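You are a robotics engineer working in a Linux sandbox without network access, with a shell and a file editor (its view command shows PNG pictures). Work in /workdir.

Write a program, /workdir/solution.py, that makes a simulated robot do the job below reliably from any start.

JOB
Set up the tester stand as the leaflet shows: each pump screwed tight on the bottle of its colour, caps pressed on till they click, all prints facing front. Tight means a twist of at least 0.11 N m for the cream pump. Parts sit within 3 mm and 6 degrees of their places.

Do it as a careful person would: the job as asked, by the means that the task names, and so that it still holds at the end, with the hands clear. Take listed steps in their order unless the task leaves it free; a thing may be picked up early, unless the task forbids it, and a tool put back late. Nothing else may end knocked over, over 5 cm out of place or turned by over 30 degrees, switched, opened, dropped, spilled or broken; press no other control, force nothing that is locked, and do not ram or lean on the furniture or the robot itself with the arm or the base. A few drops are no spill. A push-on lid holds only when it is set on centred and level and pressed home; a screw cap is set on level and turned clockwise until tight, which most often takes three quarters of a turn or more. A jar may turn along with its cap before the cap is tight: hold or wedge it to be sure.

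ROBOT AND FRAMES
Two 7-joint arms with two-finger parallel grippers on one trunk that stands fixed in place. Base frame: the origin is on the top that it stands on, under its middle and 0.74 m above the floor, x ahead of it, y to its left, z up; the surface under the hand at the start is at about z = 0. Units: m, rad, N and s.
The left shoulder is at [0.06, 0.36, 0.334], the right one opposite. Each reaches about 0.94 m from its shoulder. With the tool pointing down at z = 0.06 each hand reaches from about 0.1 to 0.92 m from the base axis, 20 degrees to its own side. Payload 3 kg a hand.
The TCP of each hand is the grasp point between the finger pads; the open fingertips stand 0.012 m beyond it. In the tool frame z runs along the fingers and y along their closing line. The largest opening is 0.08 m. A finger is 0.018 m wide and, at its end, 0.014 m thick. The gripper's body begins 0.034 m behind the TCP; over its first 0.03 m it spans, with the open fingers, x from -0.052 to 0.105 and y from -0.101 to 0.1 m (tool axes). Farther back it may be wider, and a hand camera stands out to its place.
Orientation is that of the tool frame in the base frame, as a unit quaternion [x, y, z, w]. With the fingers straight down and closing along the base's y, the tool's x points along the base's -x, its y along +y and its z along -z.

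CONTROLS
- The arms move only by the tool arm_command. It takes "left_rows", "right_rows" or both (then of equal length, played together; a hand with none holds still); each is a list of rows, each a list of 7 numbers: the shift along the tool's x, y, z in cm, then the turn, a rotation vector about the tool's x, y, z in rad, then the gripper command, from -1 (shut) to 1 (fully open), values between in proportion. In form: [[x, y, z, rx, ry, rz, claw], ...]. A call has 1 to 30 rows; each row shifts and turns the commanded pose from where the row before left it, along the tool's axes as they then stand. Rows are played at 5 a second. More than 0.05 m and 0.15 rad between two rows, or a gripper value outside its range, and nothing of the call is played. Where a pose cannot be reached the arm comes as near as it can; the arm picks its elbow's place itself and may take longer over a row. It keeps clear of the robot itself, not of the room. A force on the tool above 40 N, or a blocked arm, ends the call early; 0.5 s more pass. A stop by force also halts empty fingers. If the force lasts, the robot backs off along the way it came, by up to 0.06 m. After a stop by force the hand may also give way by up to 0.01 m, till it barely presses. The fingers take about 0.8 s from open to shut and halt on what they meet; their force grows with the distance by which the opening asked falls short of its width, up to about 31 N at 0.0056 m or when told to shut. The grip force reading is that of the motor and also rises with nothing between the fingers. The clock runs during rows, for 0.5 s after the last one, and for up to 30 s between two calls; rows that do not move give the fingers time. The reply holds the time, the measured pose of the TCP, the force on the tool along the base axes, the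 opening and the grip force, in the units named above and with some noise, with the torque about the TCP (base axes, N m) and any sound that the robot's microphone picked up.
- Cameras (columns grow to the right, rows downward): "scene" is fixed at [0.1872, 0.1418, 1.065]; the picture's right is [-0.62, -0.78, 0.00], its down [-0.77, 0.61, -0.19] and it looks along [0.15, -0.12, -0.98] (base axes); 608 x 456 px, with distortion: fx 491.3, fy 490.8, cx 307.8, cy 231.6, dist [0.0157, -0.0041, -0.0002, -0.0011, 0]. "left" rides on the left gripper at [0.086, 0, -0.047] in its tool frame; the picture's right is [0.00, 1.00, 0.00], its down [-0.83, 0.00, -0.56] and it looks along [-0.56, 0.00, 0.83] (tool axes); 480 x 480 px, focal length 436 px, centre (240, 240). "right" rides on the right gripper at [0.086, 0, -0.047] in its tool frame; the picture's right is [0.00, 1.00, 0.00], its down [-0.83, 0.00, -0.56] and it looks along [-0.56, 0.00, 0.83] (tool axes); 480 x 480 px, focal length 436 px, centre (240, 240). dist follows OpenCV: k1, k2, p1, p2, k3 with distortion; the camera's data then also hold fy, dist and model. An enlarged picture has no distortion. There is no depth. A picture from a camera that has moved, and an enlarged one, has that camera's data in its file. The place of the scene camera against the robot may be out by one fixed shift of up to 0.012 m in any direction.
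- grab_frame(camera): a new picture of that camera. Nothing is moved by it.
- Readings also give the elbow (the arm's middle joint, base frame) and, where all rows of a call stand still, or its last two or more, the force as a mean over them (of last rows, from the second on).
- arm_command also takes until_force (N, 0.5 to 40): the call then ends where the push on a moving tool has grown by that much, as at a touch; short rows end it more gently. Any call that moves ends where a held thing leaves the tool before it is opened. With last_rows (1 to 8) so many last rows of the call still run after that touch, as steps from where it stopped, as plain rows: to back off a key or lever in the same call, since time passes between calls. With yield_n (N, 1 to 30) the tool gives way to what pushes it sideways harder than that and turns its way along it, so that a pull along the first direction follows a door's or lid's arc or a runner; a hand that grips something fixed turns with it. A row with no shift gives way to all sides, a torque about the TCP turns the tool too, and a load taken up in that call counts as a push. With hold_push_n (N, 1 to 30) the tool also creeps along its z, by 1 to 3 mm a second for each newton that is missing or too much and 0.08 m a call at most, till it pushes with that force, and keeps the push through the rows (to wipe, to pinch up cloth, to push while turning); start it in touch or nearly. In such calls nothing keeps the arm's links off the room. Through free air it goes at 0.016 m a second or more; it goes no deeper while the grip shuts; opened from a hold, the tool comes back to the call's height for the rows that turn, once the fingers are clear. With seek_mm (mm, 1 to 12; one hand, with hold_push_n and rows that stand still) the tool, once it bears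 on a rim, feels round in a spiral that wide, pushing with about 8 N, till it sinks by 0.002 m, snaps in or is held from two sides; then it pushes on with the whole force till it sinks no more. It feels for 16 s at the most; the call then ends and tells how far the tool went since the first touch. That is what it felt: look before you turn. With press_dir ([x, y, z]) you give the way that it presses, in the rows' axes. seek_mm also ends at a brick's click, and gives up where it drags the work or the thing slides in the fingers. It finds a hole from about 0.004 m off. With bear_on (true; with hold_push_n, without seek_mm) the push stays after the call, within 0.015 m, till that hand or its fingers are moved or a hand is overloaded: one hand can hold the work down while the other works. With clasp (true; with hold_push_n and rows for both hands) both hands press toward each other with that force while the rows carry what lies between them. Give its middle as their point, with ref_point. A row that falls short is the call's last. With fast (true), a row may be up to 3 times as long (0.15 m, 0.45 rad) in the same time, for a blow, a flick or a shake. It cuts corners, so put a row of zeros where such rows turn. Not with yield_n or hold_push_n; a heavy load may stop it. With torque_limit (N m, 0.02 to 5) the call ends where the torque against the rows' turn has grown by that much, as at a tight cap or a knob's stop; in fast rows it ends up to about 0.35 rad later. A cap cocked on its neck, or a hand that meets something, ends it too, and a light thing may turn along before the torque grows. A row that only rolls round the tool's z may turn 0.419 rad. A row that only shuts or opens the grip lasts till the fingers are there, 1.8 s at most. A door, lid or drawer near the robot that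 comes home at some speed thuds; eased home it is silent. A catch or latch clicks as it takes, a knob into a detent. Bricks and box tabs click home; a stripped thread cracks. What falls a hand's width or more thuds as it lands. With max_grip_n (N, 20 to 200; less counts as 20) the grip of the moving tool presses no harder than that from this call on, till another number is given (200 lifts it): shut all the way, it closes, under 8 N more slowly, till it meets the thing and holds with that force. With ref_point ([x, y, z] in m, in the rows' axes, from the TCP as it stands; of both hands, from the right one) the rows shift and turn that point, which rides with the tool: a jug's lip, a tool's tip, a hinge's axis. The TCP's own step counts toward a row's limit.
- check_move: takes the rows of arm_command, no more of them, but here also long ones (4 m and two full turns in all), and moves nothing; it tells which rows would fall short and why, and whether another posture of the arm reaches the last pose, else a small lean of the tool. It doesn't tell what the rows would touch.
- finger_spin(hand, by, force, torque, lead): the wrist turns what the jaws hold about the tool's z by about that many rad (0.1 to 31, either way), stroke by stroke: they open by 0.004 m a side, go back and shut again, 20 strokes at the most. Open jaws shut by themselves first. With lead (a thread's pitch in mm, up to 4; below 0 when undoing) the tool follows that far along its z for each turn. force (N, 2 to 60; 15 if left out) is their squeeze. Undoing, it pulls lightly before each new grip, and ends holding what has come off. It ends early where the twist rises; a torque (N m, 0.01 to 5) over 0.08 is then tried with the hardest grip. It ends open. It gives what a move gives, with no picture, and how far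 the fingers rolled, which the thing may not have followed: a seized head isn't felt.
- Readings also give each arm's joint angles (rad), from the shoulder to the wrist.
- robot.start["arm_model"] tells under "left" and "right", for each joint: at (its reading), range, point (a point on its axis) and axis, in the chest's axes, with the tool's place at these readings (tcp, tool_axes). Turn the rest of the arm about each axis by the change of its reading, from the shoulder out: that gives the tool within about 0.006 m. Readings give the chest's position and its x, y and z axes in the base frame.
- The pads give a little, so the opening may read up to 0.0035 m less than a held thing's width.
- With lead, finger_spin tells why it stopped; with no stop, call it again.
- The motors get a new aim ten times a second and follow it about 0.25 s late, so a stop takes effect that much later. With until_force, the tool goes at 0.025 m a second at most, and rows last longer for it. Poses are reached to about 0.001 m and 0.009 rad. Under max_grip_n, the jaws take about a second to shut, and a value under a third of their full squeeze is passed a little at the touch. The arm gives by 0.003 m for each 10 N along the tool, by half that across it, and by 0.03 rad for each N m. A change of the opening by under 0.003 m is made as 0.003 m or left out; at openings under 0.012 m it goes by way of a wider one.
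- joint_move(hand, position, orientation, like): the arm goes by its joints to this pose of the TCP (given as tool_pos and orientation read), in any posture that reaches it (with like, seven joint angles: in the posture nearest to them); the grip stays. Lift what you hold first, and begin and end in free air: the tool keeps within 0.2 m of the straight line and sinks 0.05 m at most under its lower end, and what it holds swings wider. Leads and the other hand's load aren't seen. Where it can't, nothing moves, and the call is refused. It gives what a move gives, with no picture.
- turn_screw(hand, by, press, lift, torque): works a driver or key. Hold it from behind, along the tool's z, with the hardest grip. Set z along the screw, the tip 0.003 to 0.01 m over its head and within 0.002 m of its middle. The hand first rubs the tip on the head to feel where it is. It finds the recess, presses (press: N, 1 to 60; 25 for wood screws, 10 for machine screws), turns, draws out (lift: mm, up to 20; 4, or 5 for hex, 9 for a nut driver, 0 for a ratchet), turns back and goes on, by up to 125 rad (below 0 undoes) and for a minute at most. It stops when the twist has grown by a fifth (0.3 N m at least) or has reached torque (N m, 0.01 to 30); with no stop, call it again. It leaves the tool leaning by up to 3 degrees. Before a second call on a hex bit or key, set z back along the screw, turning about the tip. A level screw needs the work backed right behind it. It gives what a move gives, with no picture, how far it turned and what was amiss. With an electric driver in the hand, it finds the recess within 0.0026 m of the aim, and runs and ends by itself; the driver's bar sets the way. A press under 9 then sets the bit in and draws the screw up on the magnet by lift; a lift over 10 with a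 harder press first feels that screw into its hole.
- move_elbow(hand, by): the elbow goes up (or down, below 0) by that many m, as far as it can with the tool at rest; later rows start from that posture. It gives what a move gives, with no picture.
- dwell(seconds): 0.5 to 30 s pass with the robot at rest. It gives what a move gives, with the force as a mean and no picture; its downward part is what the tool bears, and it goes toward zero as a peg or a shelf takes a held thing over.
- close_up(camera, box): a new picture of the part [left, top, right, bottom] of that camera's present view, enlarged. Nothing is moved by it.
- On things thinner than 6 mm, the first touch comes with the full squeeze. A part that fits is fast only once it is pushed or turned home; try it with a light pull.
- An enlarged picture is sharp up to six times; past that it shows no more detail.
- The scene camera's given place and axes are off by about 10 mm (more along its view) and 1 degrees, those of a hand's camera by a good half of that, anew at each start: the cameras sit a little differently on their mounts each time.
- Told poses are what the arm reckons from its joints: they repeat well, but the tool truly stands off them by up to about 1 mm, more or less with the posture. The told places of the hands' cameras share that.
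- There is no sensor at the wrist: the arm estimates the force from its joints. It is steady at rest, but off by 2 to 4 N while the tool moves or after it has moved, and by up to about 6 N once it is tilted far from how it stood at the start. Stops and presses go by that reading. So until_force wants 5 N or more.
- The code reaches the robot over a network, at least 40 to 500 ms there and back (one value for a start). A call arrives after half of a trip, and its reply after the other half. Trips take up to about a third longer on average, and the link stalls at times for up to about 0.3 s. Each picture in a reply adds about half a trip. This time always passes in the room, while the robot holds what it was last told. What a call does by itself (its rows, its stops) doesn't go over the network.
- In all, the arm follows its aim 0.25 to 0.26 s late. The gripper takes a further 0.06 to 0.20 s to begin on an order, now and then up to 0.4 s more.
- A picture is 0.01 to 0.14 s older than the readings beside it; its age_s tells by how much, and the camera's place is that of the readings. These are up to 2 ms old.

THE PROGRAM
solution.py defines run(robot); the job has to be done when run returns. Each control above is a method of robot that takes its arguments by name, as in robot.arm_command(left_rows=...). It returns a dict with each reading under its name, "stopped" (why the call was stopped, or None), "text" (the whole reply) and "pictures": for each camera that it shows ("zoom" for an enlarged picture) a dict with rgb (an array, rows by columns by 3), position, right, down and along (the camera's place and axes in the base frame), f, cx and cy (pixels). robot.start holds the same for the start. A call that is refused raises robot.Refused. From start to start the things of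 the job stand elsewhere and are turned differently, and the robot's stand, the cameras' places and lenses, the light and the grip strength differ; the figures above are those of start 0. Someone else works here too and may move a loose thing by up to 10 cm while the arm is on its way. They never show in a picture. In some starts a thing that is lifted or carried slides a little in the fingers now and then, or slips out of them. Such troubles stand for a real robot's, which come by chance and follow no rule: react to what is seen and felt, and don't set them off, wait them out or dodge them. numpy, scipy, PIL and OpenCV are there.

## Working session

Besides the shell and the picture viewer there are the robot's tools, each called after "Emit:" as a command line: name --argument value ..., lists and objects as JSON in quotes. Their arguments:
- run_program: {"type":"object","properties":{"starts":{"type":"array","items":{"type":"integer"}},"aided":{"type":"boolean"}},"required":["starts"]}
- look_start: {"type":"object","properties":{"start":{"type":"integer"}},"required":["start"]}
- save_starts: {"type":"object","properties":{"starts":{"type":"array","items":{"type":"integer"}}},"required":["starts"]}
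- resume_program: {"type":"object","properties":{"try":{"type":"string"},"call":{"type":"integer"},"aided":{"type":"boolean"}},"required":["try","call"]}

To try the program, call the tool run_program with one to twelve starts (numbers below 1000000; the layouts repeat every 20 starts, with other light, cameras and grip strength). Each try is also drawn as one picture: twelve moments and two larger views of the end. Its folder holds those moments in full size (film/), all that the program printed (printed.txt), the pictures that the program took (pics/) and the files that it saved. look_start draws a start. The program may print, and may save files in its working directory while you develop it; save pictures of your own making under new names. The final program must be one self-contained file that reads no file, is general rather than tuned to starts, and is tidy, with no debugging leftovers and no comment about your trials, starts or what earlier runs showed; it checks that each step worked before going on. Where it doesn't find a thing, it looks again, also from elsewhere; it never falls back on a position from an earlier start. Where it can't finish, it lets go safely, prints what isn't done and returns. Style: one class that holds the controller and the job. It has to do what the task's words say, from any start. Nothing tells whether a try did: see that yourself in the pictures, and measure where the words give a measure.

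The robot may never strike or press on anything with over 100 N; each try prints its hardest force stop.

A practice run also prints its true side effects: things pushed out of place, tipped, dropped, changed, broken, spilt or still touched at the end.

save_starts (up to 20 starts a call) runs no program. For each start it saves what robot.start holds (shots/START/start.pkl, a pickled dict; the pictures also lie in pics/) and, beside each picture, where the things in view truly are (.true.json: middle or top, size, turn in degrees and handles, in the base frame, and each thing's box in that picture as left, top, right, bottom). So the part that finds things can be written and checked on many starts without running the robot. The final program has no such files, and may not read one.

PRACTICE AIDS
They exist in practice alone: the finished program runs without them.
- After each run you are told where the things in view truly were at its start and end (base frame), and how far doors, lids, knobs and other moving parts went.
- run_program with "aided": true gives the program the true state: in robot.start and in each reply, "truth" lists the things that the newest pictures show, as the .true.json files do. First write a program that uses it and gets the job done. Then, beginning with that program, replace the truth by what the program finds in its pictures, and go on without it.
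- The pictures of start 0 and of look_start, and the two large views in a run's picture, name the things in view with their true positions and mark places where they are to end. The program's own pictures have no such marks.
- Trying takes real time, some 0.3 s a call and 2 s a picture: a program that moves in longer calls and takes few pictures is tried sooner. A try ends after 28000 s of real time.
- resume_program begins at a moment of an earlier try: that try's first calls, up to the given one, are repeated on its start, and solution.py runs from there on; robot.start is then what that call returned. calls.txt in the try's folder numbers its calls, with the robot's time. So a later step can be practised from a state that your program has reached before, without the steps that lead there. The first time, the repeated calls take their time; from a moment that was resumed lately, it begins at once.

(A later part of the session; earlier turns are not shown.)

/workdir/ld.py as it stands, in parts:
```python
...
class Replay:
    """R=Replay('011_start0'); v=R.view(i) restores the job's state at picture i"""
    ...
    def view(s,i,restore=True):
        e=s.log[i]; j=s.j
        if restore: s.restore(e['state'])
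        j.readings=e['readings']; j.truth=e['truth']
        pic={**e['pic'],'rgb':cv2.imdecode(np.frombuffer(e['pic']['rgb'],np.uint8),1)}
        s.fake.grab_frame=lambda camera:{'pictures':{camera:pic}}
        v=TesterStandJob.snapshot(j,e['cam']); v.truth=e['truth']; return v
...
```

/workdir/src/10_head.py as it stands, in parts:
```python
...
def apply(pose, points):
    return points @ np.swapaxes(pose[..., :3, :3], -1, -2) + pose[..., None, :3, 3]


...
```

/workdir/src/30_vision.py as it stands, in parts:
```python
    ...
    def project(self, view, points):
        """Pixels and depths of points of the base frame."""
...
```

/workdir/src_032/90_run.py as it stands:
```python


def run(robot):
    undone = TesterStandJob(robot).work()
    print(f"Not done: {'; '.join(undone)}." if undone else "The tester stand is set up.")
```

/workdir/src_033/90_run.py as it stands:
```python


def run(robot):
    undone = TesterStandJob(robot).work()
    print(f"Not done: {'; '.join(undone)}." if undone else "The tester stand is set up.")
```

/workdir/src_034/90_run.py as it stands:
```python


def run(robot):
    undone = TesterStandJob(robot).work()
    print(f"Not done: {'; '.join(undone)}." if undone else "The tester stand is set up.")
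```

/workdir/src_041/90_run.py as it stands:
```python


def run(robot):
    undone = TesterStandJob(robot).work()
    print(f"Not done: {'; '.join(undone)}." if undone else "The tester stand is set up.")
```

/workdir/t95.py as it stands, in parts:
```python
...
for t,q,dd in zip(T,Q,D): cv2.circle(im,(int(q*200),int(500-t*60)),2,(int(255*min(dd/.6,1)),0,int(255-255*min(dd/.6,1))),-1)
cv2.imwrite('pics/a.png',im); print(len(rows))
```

Emit:
run_program --starts '[2144,2145,2146,2147,2148,2149,2150,2151,2152,2153,2154,2155]' --aided true

```text
start 2144: the program ran to its end; ended at 587 s after 272 calls; force stops 0; side effects: none; picture: runs/043_start2144/film.png
truly, at the start (base frame, m): hand cream bottle middle [0.112, -0.035, 0.048], turned 89.0 degrees; hand cream bottle middle [0.03, 0.09, 0.048], turned -36.0 degrees; hand cream bottle middle [0.205, -0.093, 0.048], turned -28.0 degrees; poster card middle [0.271, 0.135, 0.098], turned -71.0 degrees; price block middle [0.378, -0.418, 0.013], turned 171.0 degrees; cream pump middle [0.705, -0.307, 0.064], turned -43.0 degrees; dust cap middle [0.617, -0.362, 0.015], turned -10.0 degrees; cream pump middle [0.624, -0.232, 0.064], turned -43.0 degrees; dust cap middle [0.521, -0.492, 0.015], turned 174.0 degrees; cream pump middle [0.664, -0.269, 0.064], turned -43.0 degrees; dust cap middle [0.677, -0.402, 0.015], turned -82.0 degrees; leaflet middle [0.625, 0.059, 0.273], turned -45.0 degrees; pump rack middle [0.664, -0.269, 0.037], turned -43.0 degrees
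truly, at the end (base frame, m): hand cream bottle middle [0.336, -0.109, 0.06], turned -45.0 degrees; hand cream bottle middle [0.396, -0.169, 0.06], turned -45.0 degrees; hand cream bottle middle [0.456, -0.229, 0.06], turned -45.0 degrees; poster card middle [0.398, -0.094, 0.075], turned -45.0 degrees; price block middle [0.378, -0.418, 0.013], turned 171.0 degrees; cream pump middle [0.336, -0.109, 0.092], turned 1.0 degrees; dust cap middle [0.617, -0.362, 0.015], turned -10.0 degrees; cream pump middle [0.396, -0.169, 0.092], turned -46.0 degrees; dust cap middle [0.521, -0.492, 0.015], turned 174.0 degrees; cream pump middle [0.456, -0.229, 0.092], turned -22.0 degrees; dust cap middle [0.677, -0.402, 0.015], turned -82.0 degrees; pump rack middle [0.665, -0.269, 0.037], turned -43.0 degrees
[256 524s] heard thud
[256 526s] DROP from [-0.09  0.11  0.23]
Setback: dropped.
[271 585s] CARD [(array([-0.052,  0.054,  0.075]), 34)]
[271 585s] real 834s cpu 111s pictures 66

start 2145: the program ran to its end; ended at 525 s after 247 calls; force stops 0; side effects: none; picture: runs/043_start2145/film.png
truly, at the start (base frame, m): hand cream bottle middle [0.303, 0.21, 0.048], turned -76.0 degrees; hand cream bottle middle [0.23, 0.182, 0.048], turned -6.0 degrees; hand cream bottle middle [0.369, 0.155, 0.048], turned 147.0 degrees; poster card middle [0.54, 0.096, 0.098], turned -79.0 degrees; price block middle [0.253, 0.066, 0.013], turned -106.0 degrees; cream pump middle [0.379, -0.477, 0.064], turned -104.0 degrees; dust cap middle [0.268, -0.321, 0.015], turned -69.0 degrees; cream pump middle [0.406, -0.37, 0.064], turned -104.0 degrees; dust cap middle [0.275, -0.369, 0.015], turned -101.0 degrees; cream pump middle [0.393, -0.424, 0.064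], turned -104.0 degrees; dust cap middle [0.265, -0.438, 0.015], turned -120.0 degrees; leaflet middle [0.683, -0.113, 0.273], turned -91.0 degrees; pump rack middle [0.393, -0.424, 0.037], turned -104.0 degrees; card rest middle [0.54, 0.096, 0.016], turned -79.0 degrees
truly, at the end (base frame, m): hand cream bottle middle [0.36, -0.015, 0.06], turned -90.0 degrees; hand cream bottle middle [0.36, -0.1, 0.06], turned -90.0 degrees; hand cream bottle middle [0.359, -0.185, 0.06], turned -90.0 degrees; poster card middle [0.458, -0.087, 0.049], turned -85.0 degrees; price block middle [0.253, 0.066, 0.013], turned -106.0 degrees; dust cap middle [0.268, -0.321, 0.015], turned -69.0 degrees; cream pump middle [0.36, -0.1, 0.092], turned -54.0 degrees; dust cap middle [0.275, -0.369, 0.015], turned -101.0 degrees; cream pump middle [0.359, -0.185, 0.092], turned -73.0 degrees; dust cap middle [0.265, -0.438, 0.015], turned -120.0 degrees; pump rack middle [0.393, -0.424, 0.037], turned -104.0 degrees; leaflet middle [0.683, -0.113, 0.273], turned -91.0 degrees
[231 455s] heard thud
[231 458s] DROP from [-0.1   0.1   0.25]
Setback: dropped.
[247 524s] CARD [(array([-0.013,  0.099,  0.049]), 58)]
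[247 524s] real 781s cpu 121s pictures 67

start 2146: the program ran to its end; ended at 522 s after 270 calls; force stops 0; side effects: none; picture: runs/043_start2146/film.png
truly, at the start (base frame, m): hand cream bottle middle [0.383, 0.346, 0.048], turned -66.0 degrees; hand cream bottle middle [0.307, 0.5, 0.048], turned -35.0 degrees; hand cream bottle middle [0.317, 0.292, 0.048], turned -13.0 degrees; poster card middle [0.535, 0.245, 0.098], turned -101.0 degrees; price block middle [0.174, 0.082, 0.013], turned 99.0 degrees; cream pump middle [0.414, -0.284, 0.064], turned -123.0 degrees; dust cap middle [0.303, -0.194, 0.015], turned -68.0 degrees; cream pump middle [0.473, -0.191, 0.064], turned -123.0 degrees; dust cap middle [0.28, -0.13, 0.015], turned -108.0 degrees; cream pump middle [0.444, -0.237, 0.064], turned -123.0 degrees; dust cap middle [0.222, -0.216, 0.015], turned 130.0 degrees; card rest middle [0.535, 0.245, 0.016], turned -101.0 degrees; pump rack middle [0.444, -0.237, 0.037], turned -123.0 degrees; leaflet middle [0.684, 0.05, 0.273], turned -90.0 degrees
truly, at the end (base frame, m): hand cream bottle middle [0.36, 0.135, 0.06], turned -90.0 degrees; hand cream bottle middle [0.36, 0.05, 0.06], turned -90.0 degrees; hand cream bottle middle [0.36, -0.036, 0.06], turned -90.0 degrees; poster card middle [0.472, 0.017, 0.025], turned -92.0 degrees; price block middle [0.174, 0.082, 0.013], turned 99.0 degrees; cream pump middle [0.36, 0.135, 0.092], turned -68.0 degrees; dust cap middle [0.303, -0.194, 0.015], turned -68.0 degrees; cream pump middle [0.36, 0.05, 0.092], turned -14.0 degrees; dust cap middle [0.28, -0.13, 0.015], turned -108.0 degrees; cream pump middle [0.36, -0.036, 0.092], turned -77.0 degrees; dust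 cap middle [0.222, -0.216, 0.015], turned 130.0 degrees; pump rack middle [0.444, -0.237, 0.037], turned -123.0 degrees
[246 441s] heard thud
[246 444s] DROP from [-0.11  0.14  0.26]
Setback: dropped.
[270 522s] CARD [(array([0.033, 0.113, 0.025]), 76)]
[270 522s] real 785s cpu 117s pictures 67

start 2147: the program ran to its end; ended at 496 s after 280 calls; force stops 0; side effects: none; picture: runs/043_start2147/film.png
truly, at the start (base frame, m): hand cream bottle middle [0.234, 0.086, 0.048], turned -50.0 degrees; hand cream bottle middle [0.141, 0.121, 0.048], turned -76.0 degrees; hand cream bottle middle [0.137, -0.121, 0.048], turned 0.0 degrees; poster card middle [0.325, 0.156, 0.098], turned -52.0 degrees; price block middle [0.456, -0.03, 0.013], turned -21.0 degrees; cream pump middle [0.676, -0.393, 0.064], turned -72.0 degrees; dust cap middle [0.424, -0.374, 0.015], turned -84.0 degrees; cream pump middle [0.643, -0.288, 0.064], turned -72.0 degrees; dust cap middle [0.432, -0.462, 0.015], turned -6.0 degrees; cream pump middle [0.659, -0.34, 0.064], turned -72.0 degrees; dust cap middle [0.571, -0.536, 0.015], turned -25.0 degrees; leaflet middle [0.604, 0.073, 0.273], turned -45.0 degrees; pump rack middle [0.659, -0.34, 0.037], turned -72.0 degrees; card rest middle [0.325, 0.156, 0.016], turned -52.0 degrees
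truly, at the end (base frame, m): hand cream bottle middle [0.337, -0.109, 0.06], turned -45.0 degrees; hand cream bottle middle [0.396, -0.169, 0.06], turned -45.0 degrees; hand cream bottle middle [0.456, -0.229, 0.06], turned -45.0 degrees; poster card middle [0.446, -0.022, 0.064], turned -45.0 degrees; cream pump middle [0.337, -0.109, 0.092], turned -34.0 degrees; dust cap middle [0.424, -0.374, 0.015], turned -84.0 degrees; cream pump middle [0.396, -0.169, 0.092], turned -48.0 degrees; dust cap middle [0.432, -0.462, 0.015], turned -6.0 degrees; cream pump middle [0.456, -0.229, 0.092], turned 59.0 degrees; dust cap middle [0.571, -0.536, 0.015], turned -25.0 degrees; pump rack middle [0.659, -0.34, 0.037], turned -72.0 degrees
[264 459s] heard thud
[264 462s] DROP from [-0.12  0.12  0.21]
Setback: dropped.
[280 495s] CARD [(array([-0.069,  0.139,  0.064]), 45)]
[280 495s] real 627s cpu 85s pictures 69

start 2148: the program ran to its end; ended at 488 s after 269 calls; force stops 0; side effects: none; picture: runs/043_start2148/film.png
truly, at the start (base frame, m): hand cream bottle middle [0.161, -0.121, 0.048], turned -43.0 degrees; hand cream bottle middle [0.147, 0.118, 0.048], turned -58.0 degrees; hand cream bottle middle [0.226, -0.058, 0.048], turned -85.0 degrees; poster card middle [0.373, 0.06, 0.098], turned -53.0 degrees; price block middle [0.36, -0.376, 0.013], turned -133.0 degrees; cream pump middle [0.645, -0.321, 0.064], turned -71.0 degrees; dust cap middle [0.474, -0.346, 0.015], turned -80.0 degrees; cream pump middle [0.609, -0.217, 0.064], turned -71.0 degrees; dust cap middle [0.454, -0.464, 0.015], turned -20.0 degrees; cream pump middle [0.627, -0.269, 0.064], turned -71.0 degrees; dust cap middle [0.591, -0.508, 0.015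], turned 179.0 degrees; leaflet middle [0.625, 0.059, 0.273], turned -45.0 degrees; pump rack middle [0.627, -0.269, 0.037], turned -71.0 degrees; card rest middle [0.373, 0.06, 0.016], turned -53.0 degrees
truly, at the end (base frame, m): hand cream bottle middle [0.336, -0.11, 0.06], turned -45.0 degrees; hand cream bottle middle [0.396, -0.17, 0.06], turned -45.0 degrees; hand cream bottle middle [0.456, -0.229, 0.06], turned -45.0 degrees; poster card middle [0.357, -0.04, 0.079], turned -51.0 degrees; price block middle [0.36, -0.376, 0.013], turned -133.0 degrees; cream pump middle [0.336, -0.11, 0.092], turned -28.0 degrees; dust cap middle [0.474, -0.346, 0.015], turned -80.0 degrees; cream pump middle [0.396, -0.17, 0.092], turned -67.0 degrees; dust cap middle [0.454, -0.464, 0.015], turned -20.0 degrees; cream pump middle [0.456, -0.229, 0.092], turned -65.0 degrees; dust cap middle [0.591, -0.508, 0.015], turned 179.0 degrees; pump rack middle [0.627, -0.269, 0.037], turned -71.0 degrees
[252 425s] heard thud
[252 428s] DROP from [-0.13  0.13  0.23]
Setback: dropped.
[269 488s] CARD [(array([-0.119,  0.064,  0.079]), 39)]
[269 488s] real 709s cpu 102s pictures 66

start 2149: the program ran to its end; ended at 761 s after 380 calls; force stops 0; side effects: none; picture: runs/043_start2149/film.png
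truly, at the start (base frame, m): hand cream bottle middle [0.07, 0.128, 0.048], turned 119.0 degrees; hand cream bottle middle [-0.038, 0.16, 0.048], turned -78.0 degrees; hand cream bottle middle [0.08, -0.09, 0.048], turned 145.0 degrees; poster card middle [0.213, 0.187, 0.098], turned -28.0 degrees; price block middle [0.451, -0.023, 0.013], turned 136.0 degrees; cream pump middle [0.603, -0.277, 0.064], turned -11.0 degrees; dust cap middle [0.387, -0.286, 0.015], turned -65.0 degrees; cream pump middle [0.495, -0.256, 0.064], turned -11.0 degrees; dust cap middle [0.416, -0.366, 0.015], turned -40.0 degrees; cream pump middle [0.549, -0.267, 0.064], turned -11.0 degrees; dust cap middle [0.49, -0.46, 0.015], turned -42.0 degrees; leaflet middle [0.554, 0.13, 0.273], turned -45.0 degrees; pump rack middle [0.549, -0.267, 0.037], turned -11.0 degrees
truly, at the end (base frame, m): hand cream bottle middle [0.265, -0.04, 0.06], turned -45.0 degrees; hand cream bottle middle [0.326, -0.098, 0.06], turned -45.0 degrees; hand cream bottle middle [0.385, -0.159, 0.06], turned -45.0 degrees; poster card middle [0.371, 0.072, 0.073], turned -45.0 degrees; price block middle [0.451, -0.023, 0.013], turned 136.0 degrees; cream pump middle [0.265, -0.04, 0.092], turned 46.0 degrees; dust cap middle [0.387, -0.286, 0.015], turned -65.0 degrees; cream pump middle [0.326, -0.098, 0.092], turned 43.0 degrees; dust cap middle [0.416, -0.366, 0.015], turned -40.0 degrees; cream pump middle [0.385, -0.159, 0.092], turned 49.0 degrees; dust cap middle [0.49, -0.46, 0.015], turned -42.0 degrees; pump rack middle [0.549, -0.267, 0.037], turned -11.0 degrees; leaflet middle [0.554, 0.13, 0.273], turned -45.0 degrees
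[154 304s] STOP joint_move stopped (left hand): the held thing left the tool; the commanded pose is now the measured one
Setback: the orange bottle slipped out of the fingers.
[173 343s]    set_down orange bottle [-0.2609  0.0946 -0.    ] [-0.  0.  1.]
Setback: the left arm finds no clear way.
Setback: the orange bottle cannot be set in as it lies in the fingers.
[174 357s]    set_down orange bottle [ 0.2279 -0.242   0.022 ] [-1.  0. -0.]
[201 408s]    set_down orange bottle [-0.2609  0.0946 -0.    ] [-0.  0.  1.]
[364 720s] heard thud
[364 722s] DROP from [-0.15  0.12  0.2 ]
Setback: dropped.
[380 761s] CARD [(array([-0.088,  0.152,  0.073]), 36)]
[380 761s] real 1107s cpu 206s pictures 89

start 2150: the program ran to its end; ended at 684 s after 329 calls; force stops 0; side effects: none; picture: runs/043_start2150/film.png
truly, at the start (base frame, m): hand cream bottle middle [0.281, 0.424, 0.048], turned -59.0 degrees; hand cream bottle middle [0.206, 0.507, 0.048], turned 95.0 degrees; hand cream bottle middle [0.314, 0.357, 0.048], turned -84.0 degrees; poster card middle [0.436, 0.374, 0.098], turned -123.0 degrees; price block middle [0.475, 0.159, 0.013], turned -89.0 degrees; cream pump middle [0.553, -0.186, 0.064], turned -55.0 degrees; dust cap middle [0.275, -0.089, 0.015], turned -97.0 degrees; cream pump middle [0.49, -0.096, 0.064], turned -55.0 degrees; dust cap middle [0.22, -0.209, 0.015], turned -47.0 degrees; cream pump middle [0.522, -0.141, 0.064], turned -55.0 degrees; dust cap middle [0.3, -0.235, 0.015], turned -118.0 degrees; leaflet middle [0.681, 0.102, 0.273], turned -90.0 degrees; card rest middle [0.436, 0.374, 0.016], turned -123.0 degrees; pump rack middle [0.522, -0.141, 0.037], turned -55.0 degrees
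truly, at the end (base frame, m): hand cream bottle middle [0.36, 0.185, 0.06], turned -90.0 degrees; hand cream bottle middle [0.36, 0.1, 0.06], turned -90.0 degrees; hand cream bottle middle [0.36, 0.015, 0.06], turned -90.0 degrees; poster card middle [0.413, 0.117, 0.076], turned -90.0 degrees; price block middle [0.475, 0.159, 0.013], turned -88.0 degrees; cream pump middle [0.36, 0.185, 0.092], turned 66.0 degrees; dust cap middle [0.275, -0.089, 0.015], turned -97.0 degrees; cream pump middle [0.36, 0.1, 0.092], turned -59.0 degrees; dust cap middle [0.22, -0.209, 0.015], turned -47.0 degrees; cream pump middle [0.36, 0.015, 0.092], turned -87.0 degrees; dust cap middle [0.3, -0.235, 0.015], turned -118.0 degrees
Setback: the left hand met something on its way down.
[307 603s] heard thud
[307 605s] DROP from [-0.09  0.09  0.23]
Setback: dropped.
[328 683s] CARD [(array([-0.017,  0.052,  0.076]), 33)]
[328 683s] real 924s cpu 175s pictures 75

start 2151: the program ran to its end; ended at 546 s after 290 calls; force stops 0; side effects: none; picture: runs/043_start2151/film.png
truly, at the start (base frame, m): hand cream bottle middle [0.251, 0.534, 0.048], turned -96.0 degrees; hand cream bottle middle [0.275, 0.677, 0.048], turned -32.0 degrees; poster card middle [0.425, 0.55, 0.098], turned -73.0 degrees; price block middle [0.427, 0.379, 0.013], turned -179.0 degrees; cream pump middle [0.51, -0.103, 0.064], turned -84.0 degrees; dust cap middle [0.271, -0.047, 0.015], turned -128.0 degrees; cream pump middle [0.498, 0.006, 0.064], turned -84.0 degrees; dust cap middle [0.416, -0.144, 0.015], turned -8.0 degrees; cream pump middle [0.504, -0.048, 0.064], turned -84.0 degrees; dust cap middle [0.347, -0.162, 0.015], turned -64.0 degrees; card rest middle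 [0.425, 0.55, 0.016], turned -73.0 degrees; leaflet middle [0.684, 0.2, 0.273], turned -90.0 degrees; pump rack middle [0.504, -0.048, 0.037], turned -84.0 degrees
truly, at the end (base frame, m): hand cream bottle middle [0.361, 0.284, 0.06], turned -90.0 degrees; hand cream bottle middle [0.36, 0.2, 0.06], turned -90.0 degrees; hand cream bottle middle [0.36, 0.115, 0.06], turned -90.0 degrees; poster card middle [0.504, 0.189, 0.075], turned 180.0 degrees; price block middle [0.427, 0.379, 0.013], turned -179.0 degrees; cream pump middle [0.361, 0.284, 0.092], turned -42.0 degrees; dust cap middle [0.271, -0.047, 0.015], turned -128.0 degrees; cream pump middle [0.36, 0.2, 0.092], turned -20.0 degrees; dust cap middle [0.416, -0.144, 0.015], turned -8.0 degrees; cream pump middle [0.36, 0.115, 0.092], turned -63.0 degrees; dust cap middle [0.347, -0.162, 0.015], turned -64.0 degrees
[270 482s] heard thud
[270 485s] DROP from [-0.22  0.1   0.23]
Setback: dropped.
[289 546s] CARD [(array([0.011, 0.145, 0.075]), 90)]
[289 546s] real 792s cpu 110s pictures 69

start 2152: the program ran to its end; ended at 554 s after 270 calls; force stops 0; side effects: none; picture: runs/043_start2152/film.png
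truly, at the start (base frame, m): hand cream bottle middle [0.212, 0.134, 0.048], turned -42.0 degrees; hand cream bottle middle [0.418, 0.338, 0.048], turned -104.0 degrees; hand cream bottle middle [0.282, 0.06, 0.048], turned -146.0 degrees; poster card middle [0.508, 0.208, 0.098], turned -78.0 degrees; price block middle [0.208, -0.055, 0.013], turned 89.0 degrees; cream pump middle [0.464, -0.403, 0.064], turned -97.0 degrees; dust cap middle [0.261, -0.313, 0.015], turned -89.0 degrees; cream pump middle [0.477, -0.294, 0.064], turned -97.0 degrees; dust cap middle [0.212, -0.318, 0.015], turned -100.0 degrees; cream pump middle [0.47, -0.349, 0.064], turned -97.0 degrees; dust cap middle [0.359, -0.426, 0.015], turned -113.0 degrees; leaflet middle [0.684, -0.1, 0.273], turned -90.0 degrees; pump rack middle [0.47, -0.349, 0.037], turned -97.0 degrees; card rest middle [0.508, 0.208, 0.016], turned -78.0 degrees
truly, at the end (base frame, m): hand cream bottle middle [0.36, -0.015, 0.06], turned -90.0 degrees; hand cream bottle middle [0.36, -0.1, 0.06], turned -90.0 degrees; hand cream bottle middle [0.36, -0.185, 0.06], turned -90.0 degrees; poster card middle [0.429, 0.102, 0.026], turned -55.0 degrees; price block middle [0.208, -0.055, 0.013], turned 89.0 degrees; cream pump middle [0.36, -0.015, 0.092], turned -4.0 degrees; dust cap middle [0.261, -0.313, 0.015], turned -89.0 degrees; cream pump middle [0.36, -0.1, 0.092], turned -62.0 degrees; dust cap middle [0.212, -0.318, 0.015], turned -100.0 degrees; cream pump middle [0.36, -0.185, 0.092], turned -74.0 degrees; dust cap middle [0.359, -0.426, 0.015], turned -113.0 degrees; pump rack middle [0.47, -0.349, 0.037], turned -97.0 degrees; leaflet middle [0.684, -0.1, 0.273], turned -90.0 degrees
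[255 491s] heard thud
[255 494s] DROP from [-0.27  0.14  0.25]
Setback: dropped.
[270 553s] CARD [(array([-0.203,  0.069,  0.026]), 93)]
[270 553s] real 778s cpu 105s pictures 69

start 2153: the program ran to its end; ended at 532 s after 284 calls; force stops 0; side effects: none; picture: runs/043_start2153/film.png
truly, at the start (base frame, m): hand cream bottle middle [0.165, -0.14, 0.048], turned 11.0 degrees; hand cream bottle middle [0.219, -0.085, 0.048], turned 146.0 degrees; poster card middle [0.211, 0.081, 0.098], turned -46.0 degrees; price block middle [0.34, -0.31, 0.013], turned 110.0 degrees; cream pump middle [0.658, -0.375, 0.064], turned -69.0 degrees; dust cap middle [0.456, -0.459, 0.015], turned -24.0 degrees; cream pump middle [0.619, -0.272, 0.064], turned -69.0 degrees; dust cap middle [0.497, -0.406, 0.015], turned -67.0 degrees; cream pump middle [0.638, -0.324, 0.064], turned -69.0 degrees; dust cap middle [0.567, -0.438, 0.015], turned -30.0 degrees; leaflet middle [0.638, 0.047, 0.273], turned -46.0 degrees; pump rack middle [0.638, -0.324, 0.037], turned -69.0 degrees
truly, at the end (base frame, m): hand cream bottle middle [0.336, -0.109, 0.06], turned -44.0 degrees; hand cream bottle middle [0.396, -0.169, 0.06], turned -45.0 degrees; hand cream bottle middle [0.456, -0.229, 0.06], turned -45.0 degrees; poster card middle [0.462, -0.079, 0.025], turned -44.0 degrees; price block middle [0.34, -0.31, 0.013], turned 110.0 degrees; cream pump middle [0.336, -0.109, 0.092], turned -7.0 degrees; dust cap middle [0.456, -0.459, 0.015], turned -24.0 degrees; cream pump middle [0.396, -0.169, 0.092], turned -51.0 degrees; dust cap middle [0.497, -0.406, 0.015], turned -67.0 degrees; cream pump middle [0.456, -0.229, 0.092], turned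 -42.0 degrees; dust cap middle [0.567, -0.438, 0.015], turned -30.0 degrees; pump rack middle [0.638, -0.324, 0.037], turned -69.0 degrees
[269 473s] heard thud
[269 476s] DROP from [-0.06  0.08  0.23]
Setback: dropped.
[284 532s] CARD [(array([-0.018,  0.11 ,  0.025]), 75)]
[284 532s] real 805s cpu 123s pictures 68

start 2154: the program ran to its end; ended at 691 s after 310 calls; force stops 0; side effects: none; picture: runs/043_start2154/film.png
truly, at the start (base frame, m): hand cream bottle middle [0.362, 0.34, 0.048], turned -80.0 degrees; hand cream bottle middle [0.412, 0.522, 0.048], turned -138.0 degrees; hand cream bottle middle [0.193, 0.108, 0.048], turned -46.0 degrees; poster card middle [0.552, 0.27, 0.098], turned -84.0 degrees; price block middle [0.17, -0.117, 0.013], turned 90.0 degrees; cream pump middle [0.491, -0.316, 0.064], turned -121.0 degrees; dust cap middle [0.384, -0.302, 0.015], turned 72.0 degrees; cream pump middle [0.548, -0.221, 0.064], turned -121.0 degrees; dust cap middle [0.341, -0.191, 0.015], turned -79.0 degrees; cream pump middle [0.52, -0.268, 0.064], turned -121.0 degrees; dust cap middle [0.318, -0.339, 0.015], turned -81.0 degrees; leaflet middle [0.684, 0.0, 0.273], turned -90.0 degrees; pump rack middle [0.52, -0.268, 0.037], turned -121.0 degrees; card rest middle [0.554, 0.27, 0.016], turned -84.0 degrees
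truly, at the end (base frame, m): hand cream bottle middle [0.36, 0.085, 0.06], turned -90.0 degrees; hand cream bottle middle [0.36, 0.0, 0.06], turned -90.0 degrees; hand cream bottle middle [0.36, -0.085, 0.06], turned -90.0 degrees; poster card middle [0.473, 0.056, 0.024], turned -90.0 degrees; price block middle [0.17, -0.117, 0.013], turned 90.0 degrees; cream pump middle [0.36, 0.085, 0.092], turned -66.0 degrees; dust cap middle [0.384, -0.302, 0.015], turned 72.0 degrees; cream pump middle [0.36, 0.0, 0.092], turned 39.0 degrees; dust cap middle [0.341, -0.191, 0.015], turned -79.0 degrees; cream pump middle [0.36, -0.085, 0.092], turned -88.0 degrees; dust cap middle [0.318, -0.339, 0.015], turned -81.0 degrees
[288 607s] heard thud
[288 610s] DROP from [-0.11  0.14  0.24]
Setback: dropped.
[310 690s] CARD [(array([-0.055,  0.113,  0.024]), 75)]
[310 690s] real 852s cpu 123s pictures 75

start 2155: the program ran to its end; ended at 533 s after 275 calls; force stops 0; side effects: none; picture: runs/043_start2155/film.png
truly, at the start (base frame, m): hand cream bottle middle [0.288, 0.102, 0.048], turned -28.0 degrees; hand cream bottle middle [0.309, 0.178, 0.048], turned -136.0 degrees; hand cream bottle middle [0.33, 0.042, 0.048], turned 5.0 degrees; poster card middle [0.491, 0.105, 0.098], turned -53.0 degrees; price block middle [0.256, -0.054, 0.013], turned -91.0 degrees; cream pump middle [0.368, -0.543, 0.064], turned -118.0 degrees; cream pump middle [0.42, -0.446, 0.064], turned -118.0 degrees; cream pump middle [0.394, -0.495, 0.064], turned -118.0 degrees; dust cap middle [0.27, -0.565, 0.015], turned -101.0 degrees; leaflet middle [0.68, -0.197, 0.273], turned -89.0 degrees; pump rack middle [0.394, -0.495, 0.037], turned -118.0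 degrees; card rest middle [0.491, 0.105, 0.016], turned -53.0 degrees
truly, at the end (base frame, m): hand cream bottle middle [0.36, -0.115, 0.06], turned -90.0 degrees; hand cream bottle middle [0.361, -0.199, 0.06], turned -90.0 degrees; hand cream bottle middle [0.359, -0.284, 0.06], turned -90.0 degrees; poster card middle [0.5, -0.113, 0.064], turned -90.0 degrees; price block middle [0.256, -0.054, 0.013], turned -91.0 degrees; cream pump middle [0.36, -0.115, 0.092], turned -42.0 degrees; dust cap middle [0.277, -0.415, 0.015], turned -77.0 degrees; cream pump middle [0.361, -0.199, 0.092], turned -76.0 degrees; dust cap middle [0.284, -0.47, 0.015], turned -71.0 degrees; cream pump middle [0.359, -0.284, 0.092], turned 57.0 degrees; dust cap middle [0.27, -0.565, 0.015], turned -101.0 degrees; pump rack middle [0.394, -0.495, 0.037], turned -118.0 degrees; leaflet middle [0.68, -0.197, 0.273], turned -89.0 degrees
[259 472s] DROP from [-0.14  0.09  0.22]
Setback: dropped.
[275 532s] CARD [(array([-0.087,  0.14 ,  0.064]), 45)]
[275 532s] real 826s cpu 130s pictures 68
```

```bash
cd /workdir && cat > t103.py <<'E'
from ld import *
ims=[]
for s in range(2144,2156):
    R=Replay(f'043_start{s}'); j=R.j; n=len(R.log)
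    v=R.view(n-1); c=j.project(v,apply(j.stand.pose,np.array([[-.06,.08,.05]])))[0][0].astype(int)
    im=np.clip(v.raw,0,255).astype(np.uint8); im=np.pad(im,((120,120),(120,120),(0,0)))[c[1]:c[1]+240,c[0]:c[0]+240]
    a=cv2.resize(im,(300,300),interpolation=cv2.INTER_CUBIC)
    b=cv2.resize(np.clip(R.view(n-6).raw,0,255).astype(np.uint8),(300,300),interpolation=cv2.INTER_AREA)
    cv2.putText(a,str(s),(3,15),0,.5,(255,0,0),1); ims.append(np.hstack([a,b]))
cv2.imwrite('pics/a.png',np.vstack([np.hstack(ims[k:k+3]) for k in range(0,12,3)])[...,::-1])
E
python t103.py; grep -B3 -A3 "met something" runs/043_start2150/notes.txt | cut -c1-180
```

```text
[164 347s p39]    load 38 orange bottle  [ 0.7 -0.6  0.2] [ 0. -0.  0.] err [ 0.6 -0.4 -0.6] yaw 0.0 tilt 0.3/0 base [-0.2 -0.1]
[173 360s p41] done the orange bottle in its socket left err [ 0.6 -0.4 -0.5] yaw 0.0 tilt 0.0/0 
[173 360s p41]    take green pump left up [-0. -0.  1.] grasp [ 4.  0. 17.] [-0.42  0.   -0.91] cost 6.7 top 0.156 votes [0.]
[179 378s p42] SETBACK the left hand met something on its way down
[188 392s p44]    locate green pump ('up [-0.  0.  1.] merit 0.88', 'err [ 0.4 -0.6  0. ] tilt 0.0/0')
[188 392s p44]    take green pump left up [-0. -0.  1.] grasp [ 3.  0. 17.] [-0.34  0.   -0.94] cost 8.2 top 0.121 votes [0.]
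[212 441s p47]    load 46 green pump  [ 0.2 -0.2  0.1] [0. 0. 0.] err [ 0.3 -0.5 -0.2] tilt 0.1/0 base [0.2 0.7]
```

View /workdir/pics/a.png

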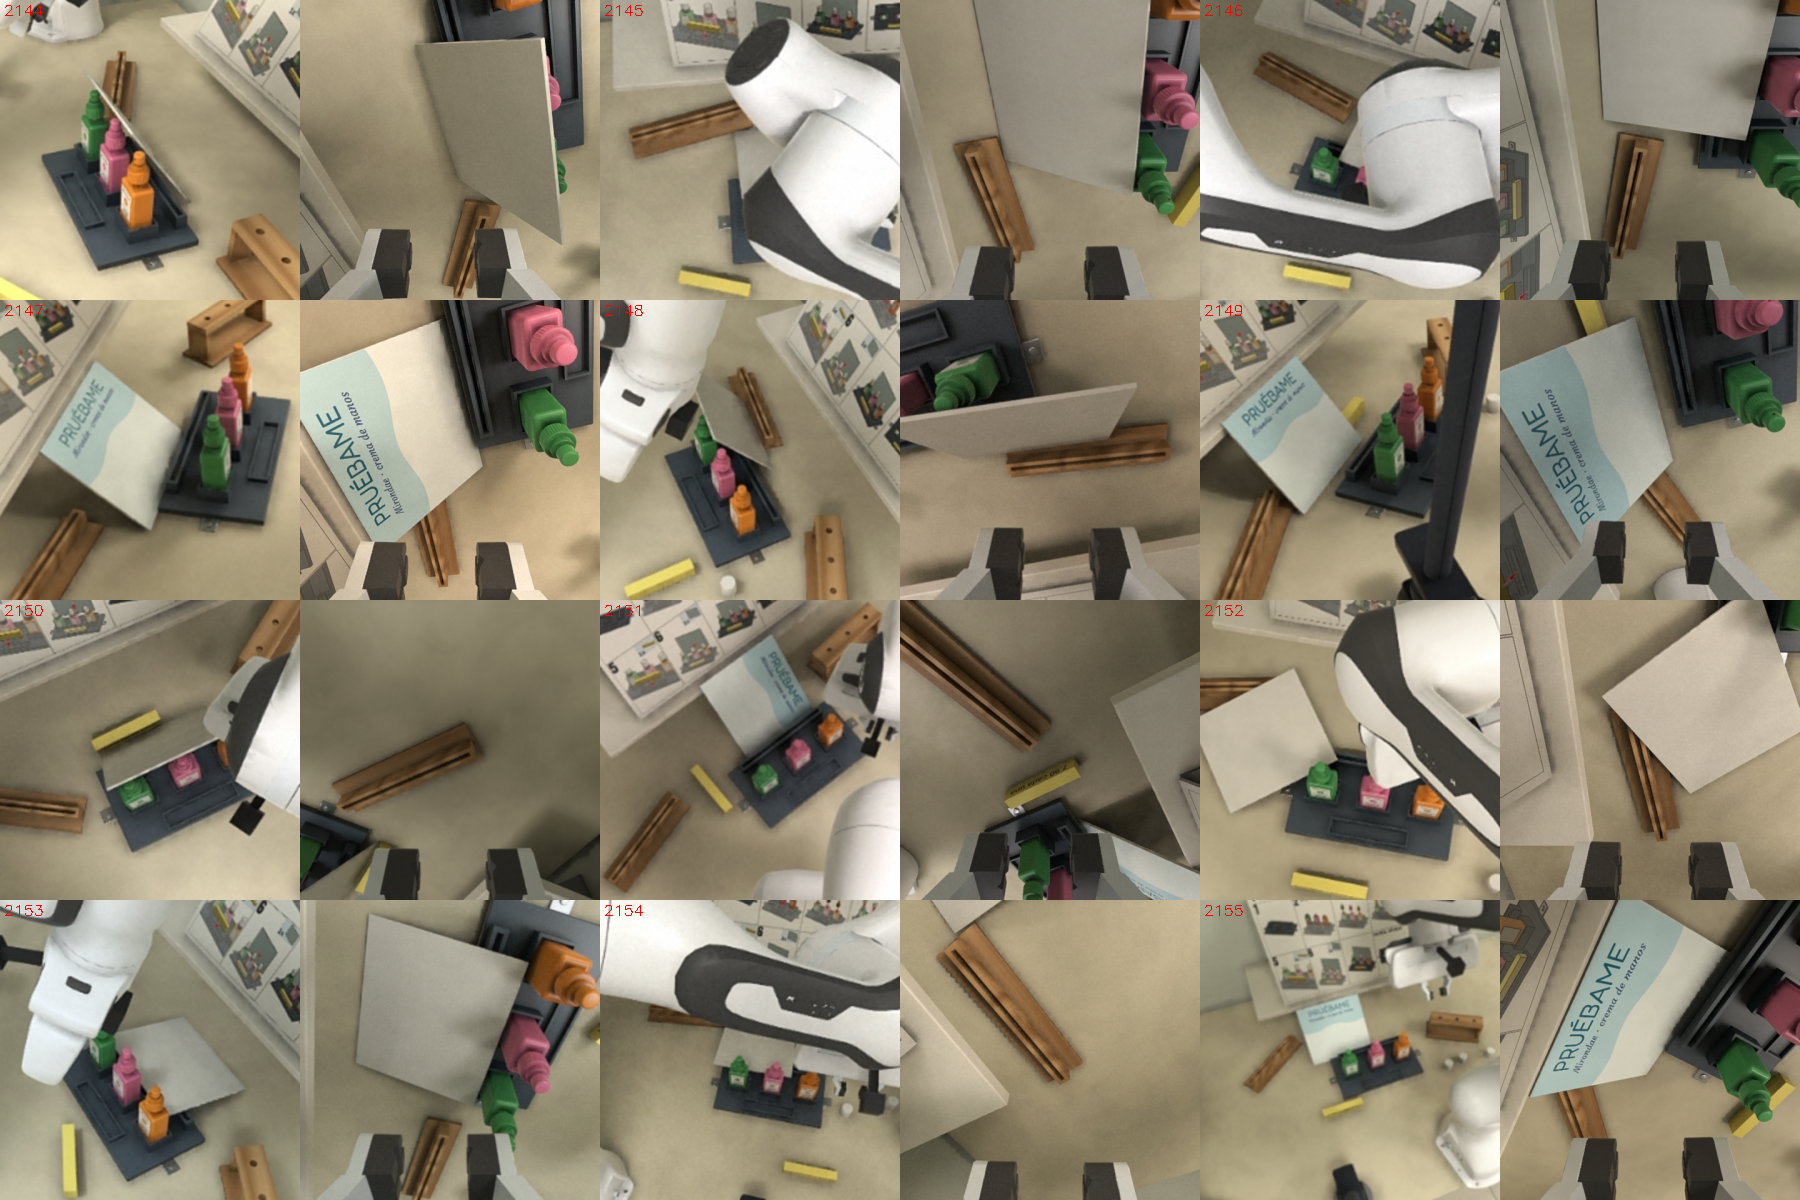

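```bash
cd /workdir && ls | head -100; wc -l src/*; cat build.sh
```

```text
__pycache__
base_dev.py
bfaces.pkl
build.sh
col.py
crops.py
dev.py
e1.py
e2.py
ed.py
ev.py
faces.pkl
fit0.npy
fitstand.py
ih.py
jm.pkl
kin_dev.py
ld.py
lg.py
lp.py
meas.py
mkres.py
mont.py
notes.txt
o1.txt
o2.txt
pics
pv.py
r_card.py
r_cardfall.py
r_chaos.py
r_cling.py
r_drag.py
r_drop.py
r_full.py
r_go.py
r_pano.py
r_shelf.py
r_survey.py
r_t.py
res_tmp.py
room.py
routes.pkl
runs
rv.py
shots
shp.py
shp1.py
shp2.py
shp3.py
solution.py
solution_024.py
solution_031.py
src
src_017
src_019
src_020
src_027
src_032
src_033
src_034
src_041
start0
survey.py
t.py
t1.py
t10.py
t100.pkl
t100.py
t101.py
t102.py
t103.py
t11.py
t12.py
t13.py
t14.py
t15.py
t16.py
t17.py
t18.py
t19.py
t2.py
t20.py
t21.py
t22.py
t23.py
t24.py
t25.py
t26.py
t27.py
t28.py
t29.py
t3.py
t30.py
t31.py
t32.py
t33.py
t34.py
t35.py
   303 src/10_head.py
   502 src/20_robot.py
   588 src/30_vision.py
   521 src/40_job.py
   244 src/50_steps.py
     5 src/90_run.py
  2163 total
#!/bin/bash
# build.sh [dev tail]
cd /workdir; cat src/[1-8]*.py > solution.py
if [ -n "$1" ]; then cat "$@" >> solution.py; else cat src/90_run.py >> solution.py; fi
python -m py_compile solution.py
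```

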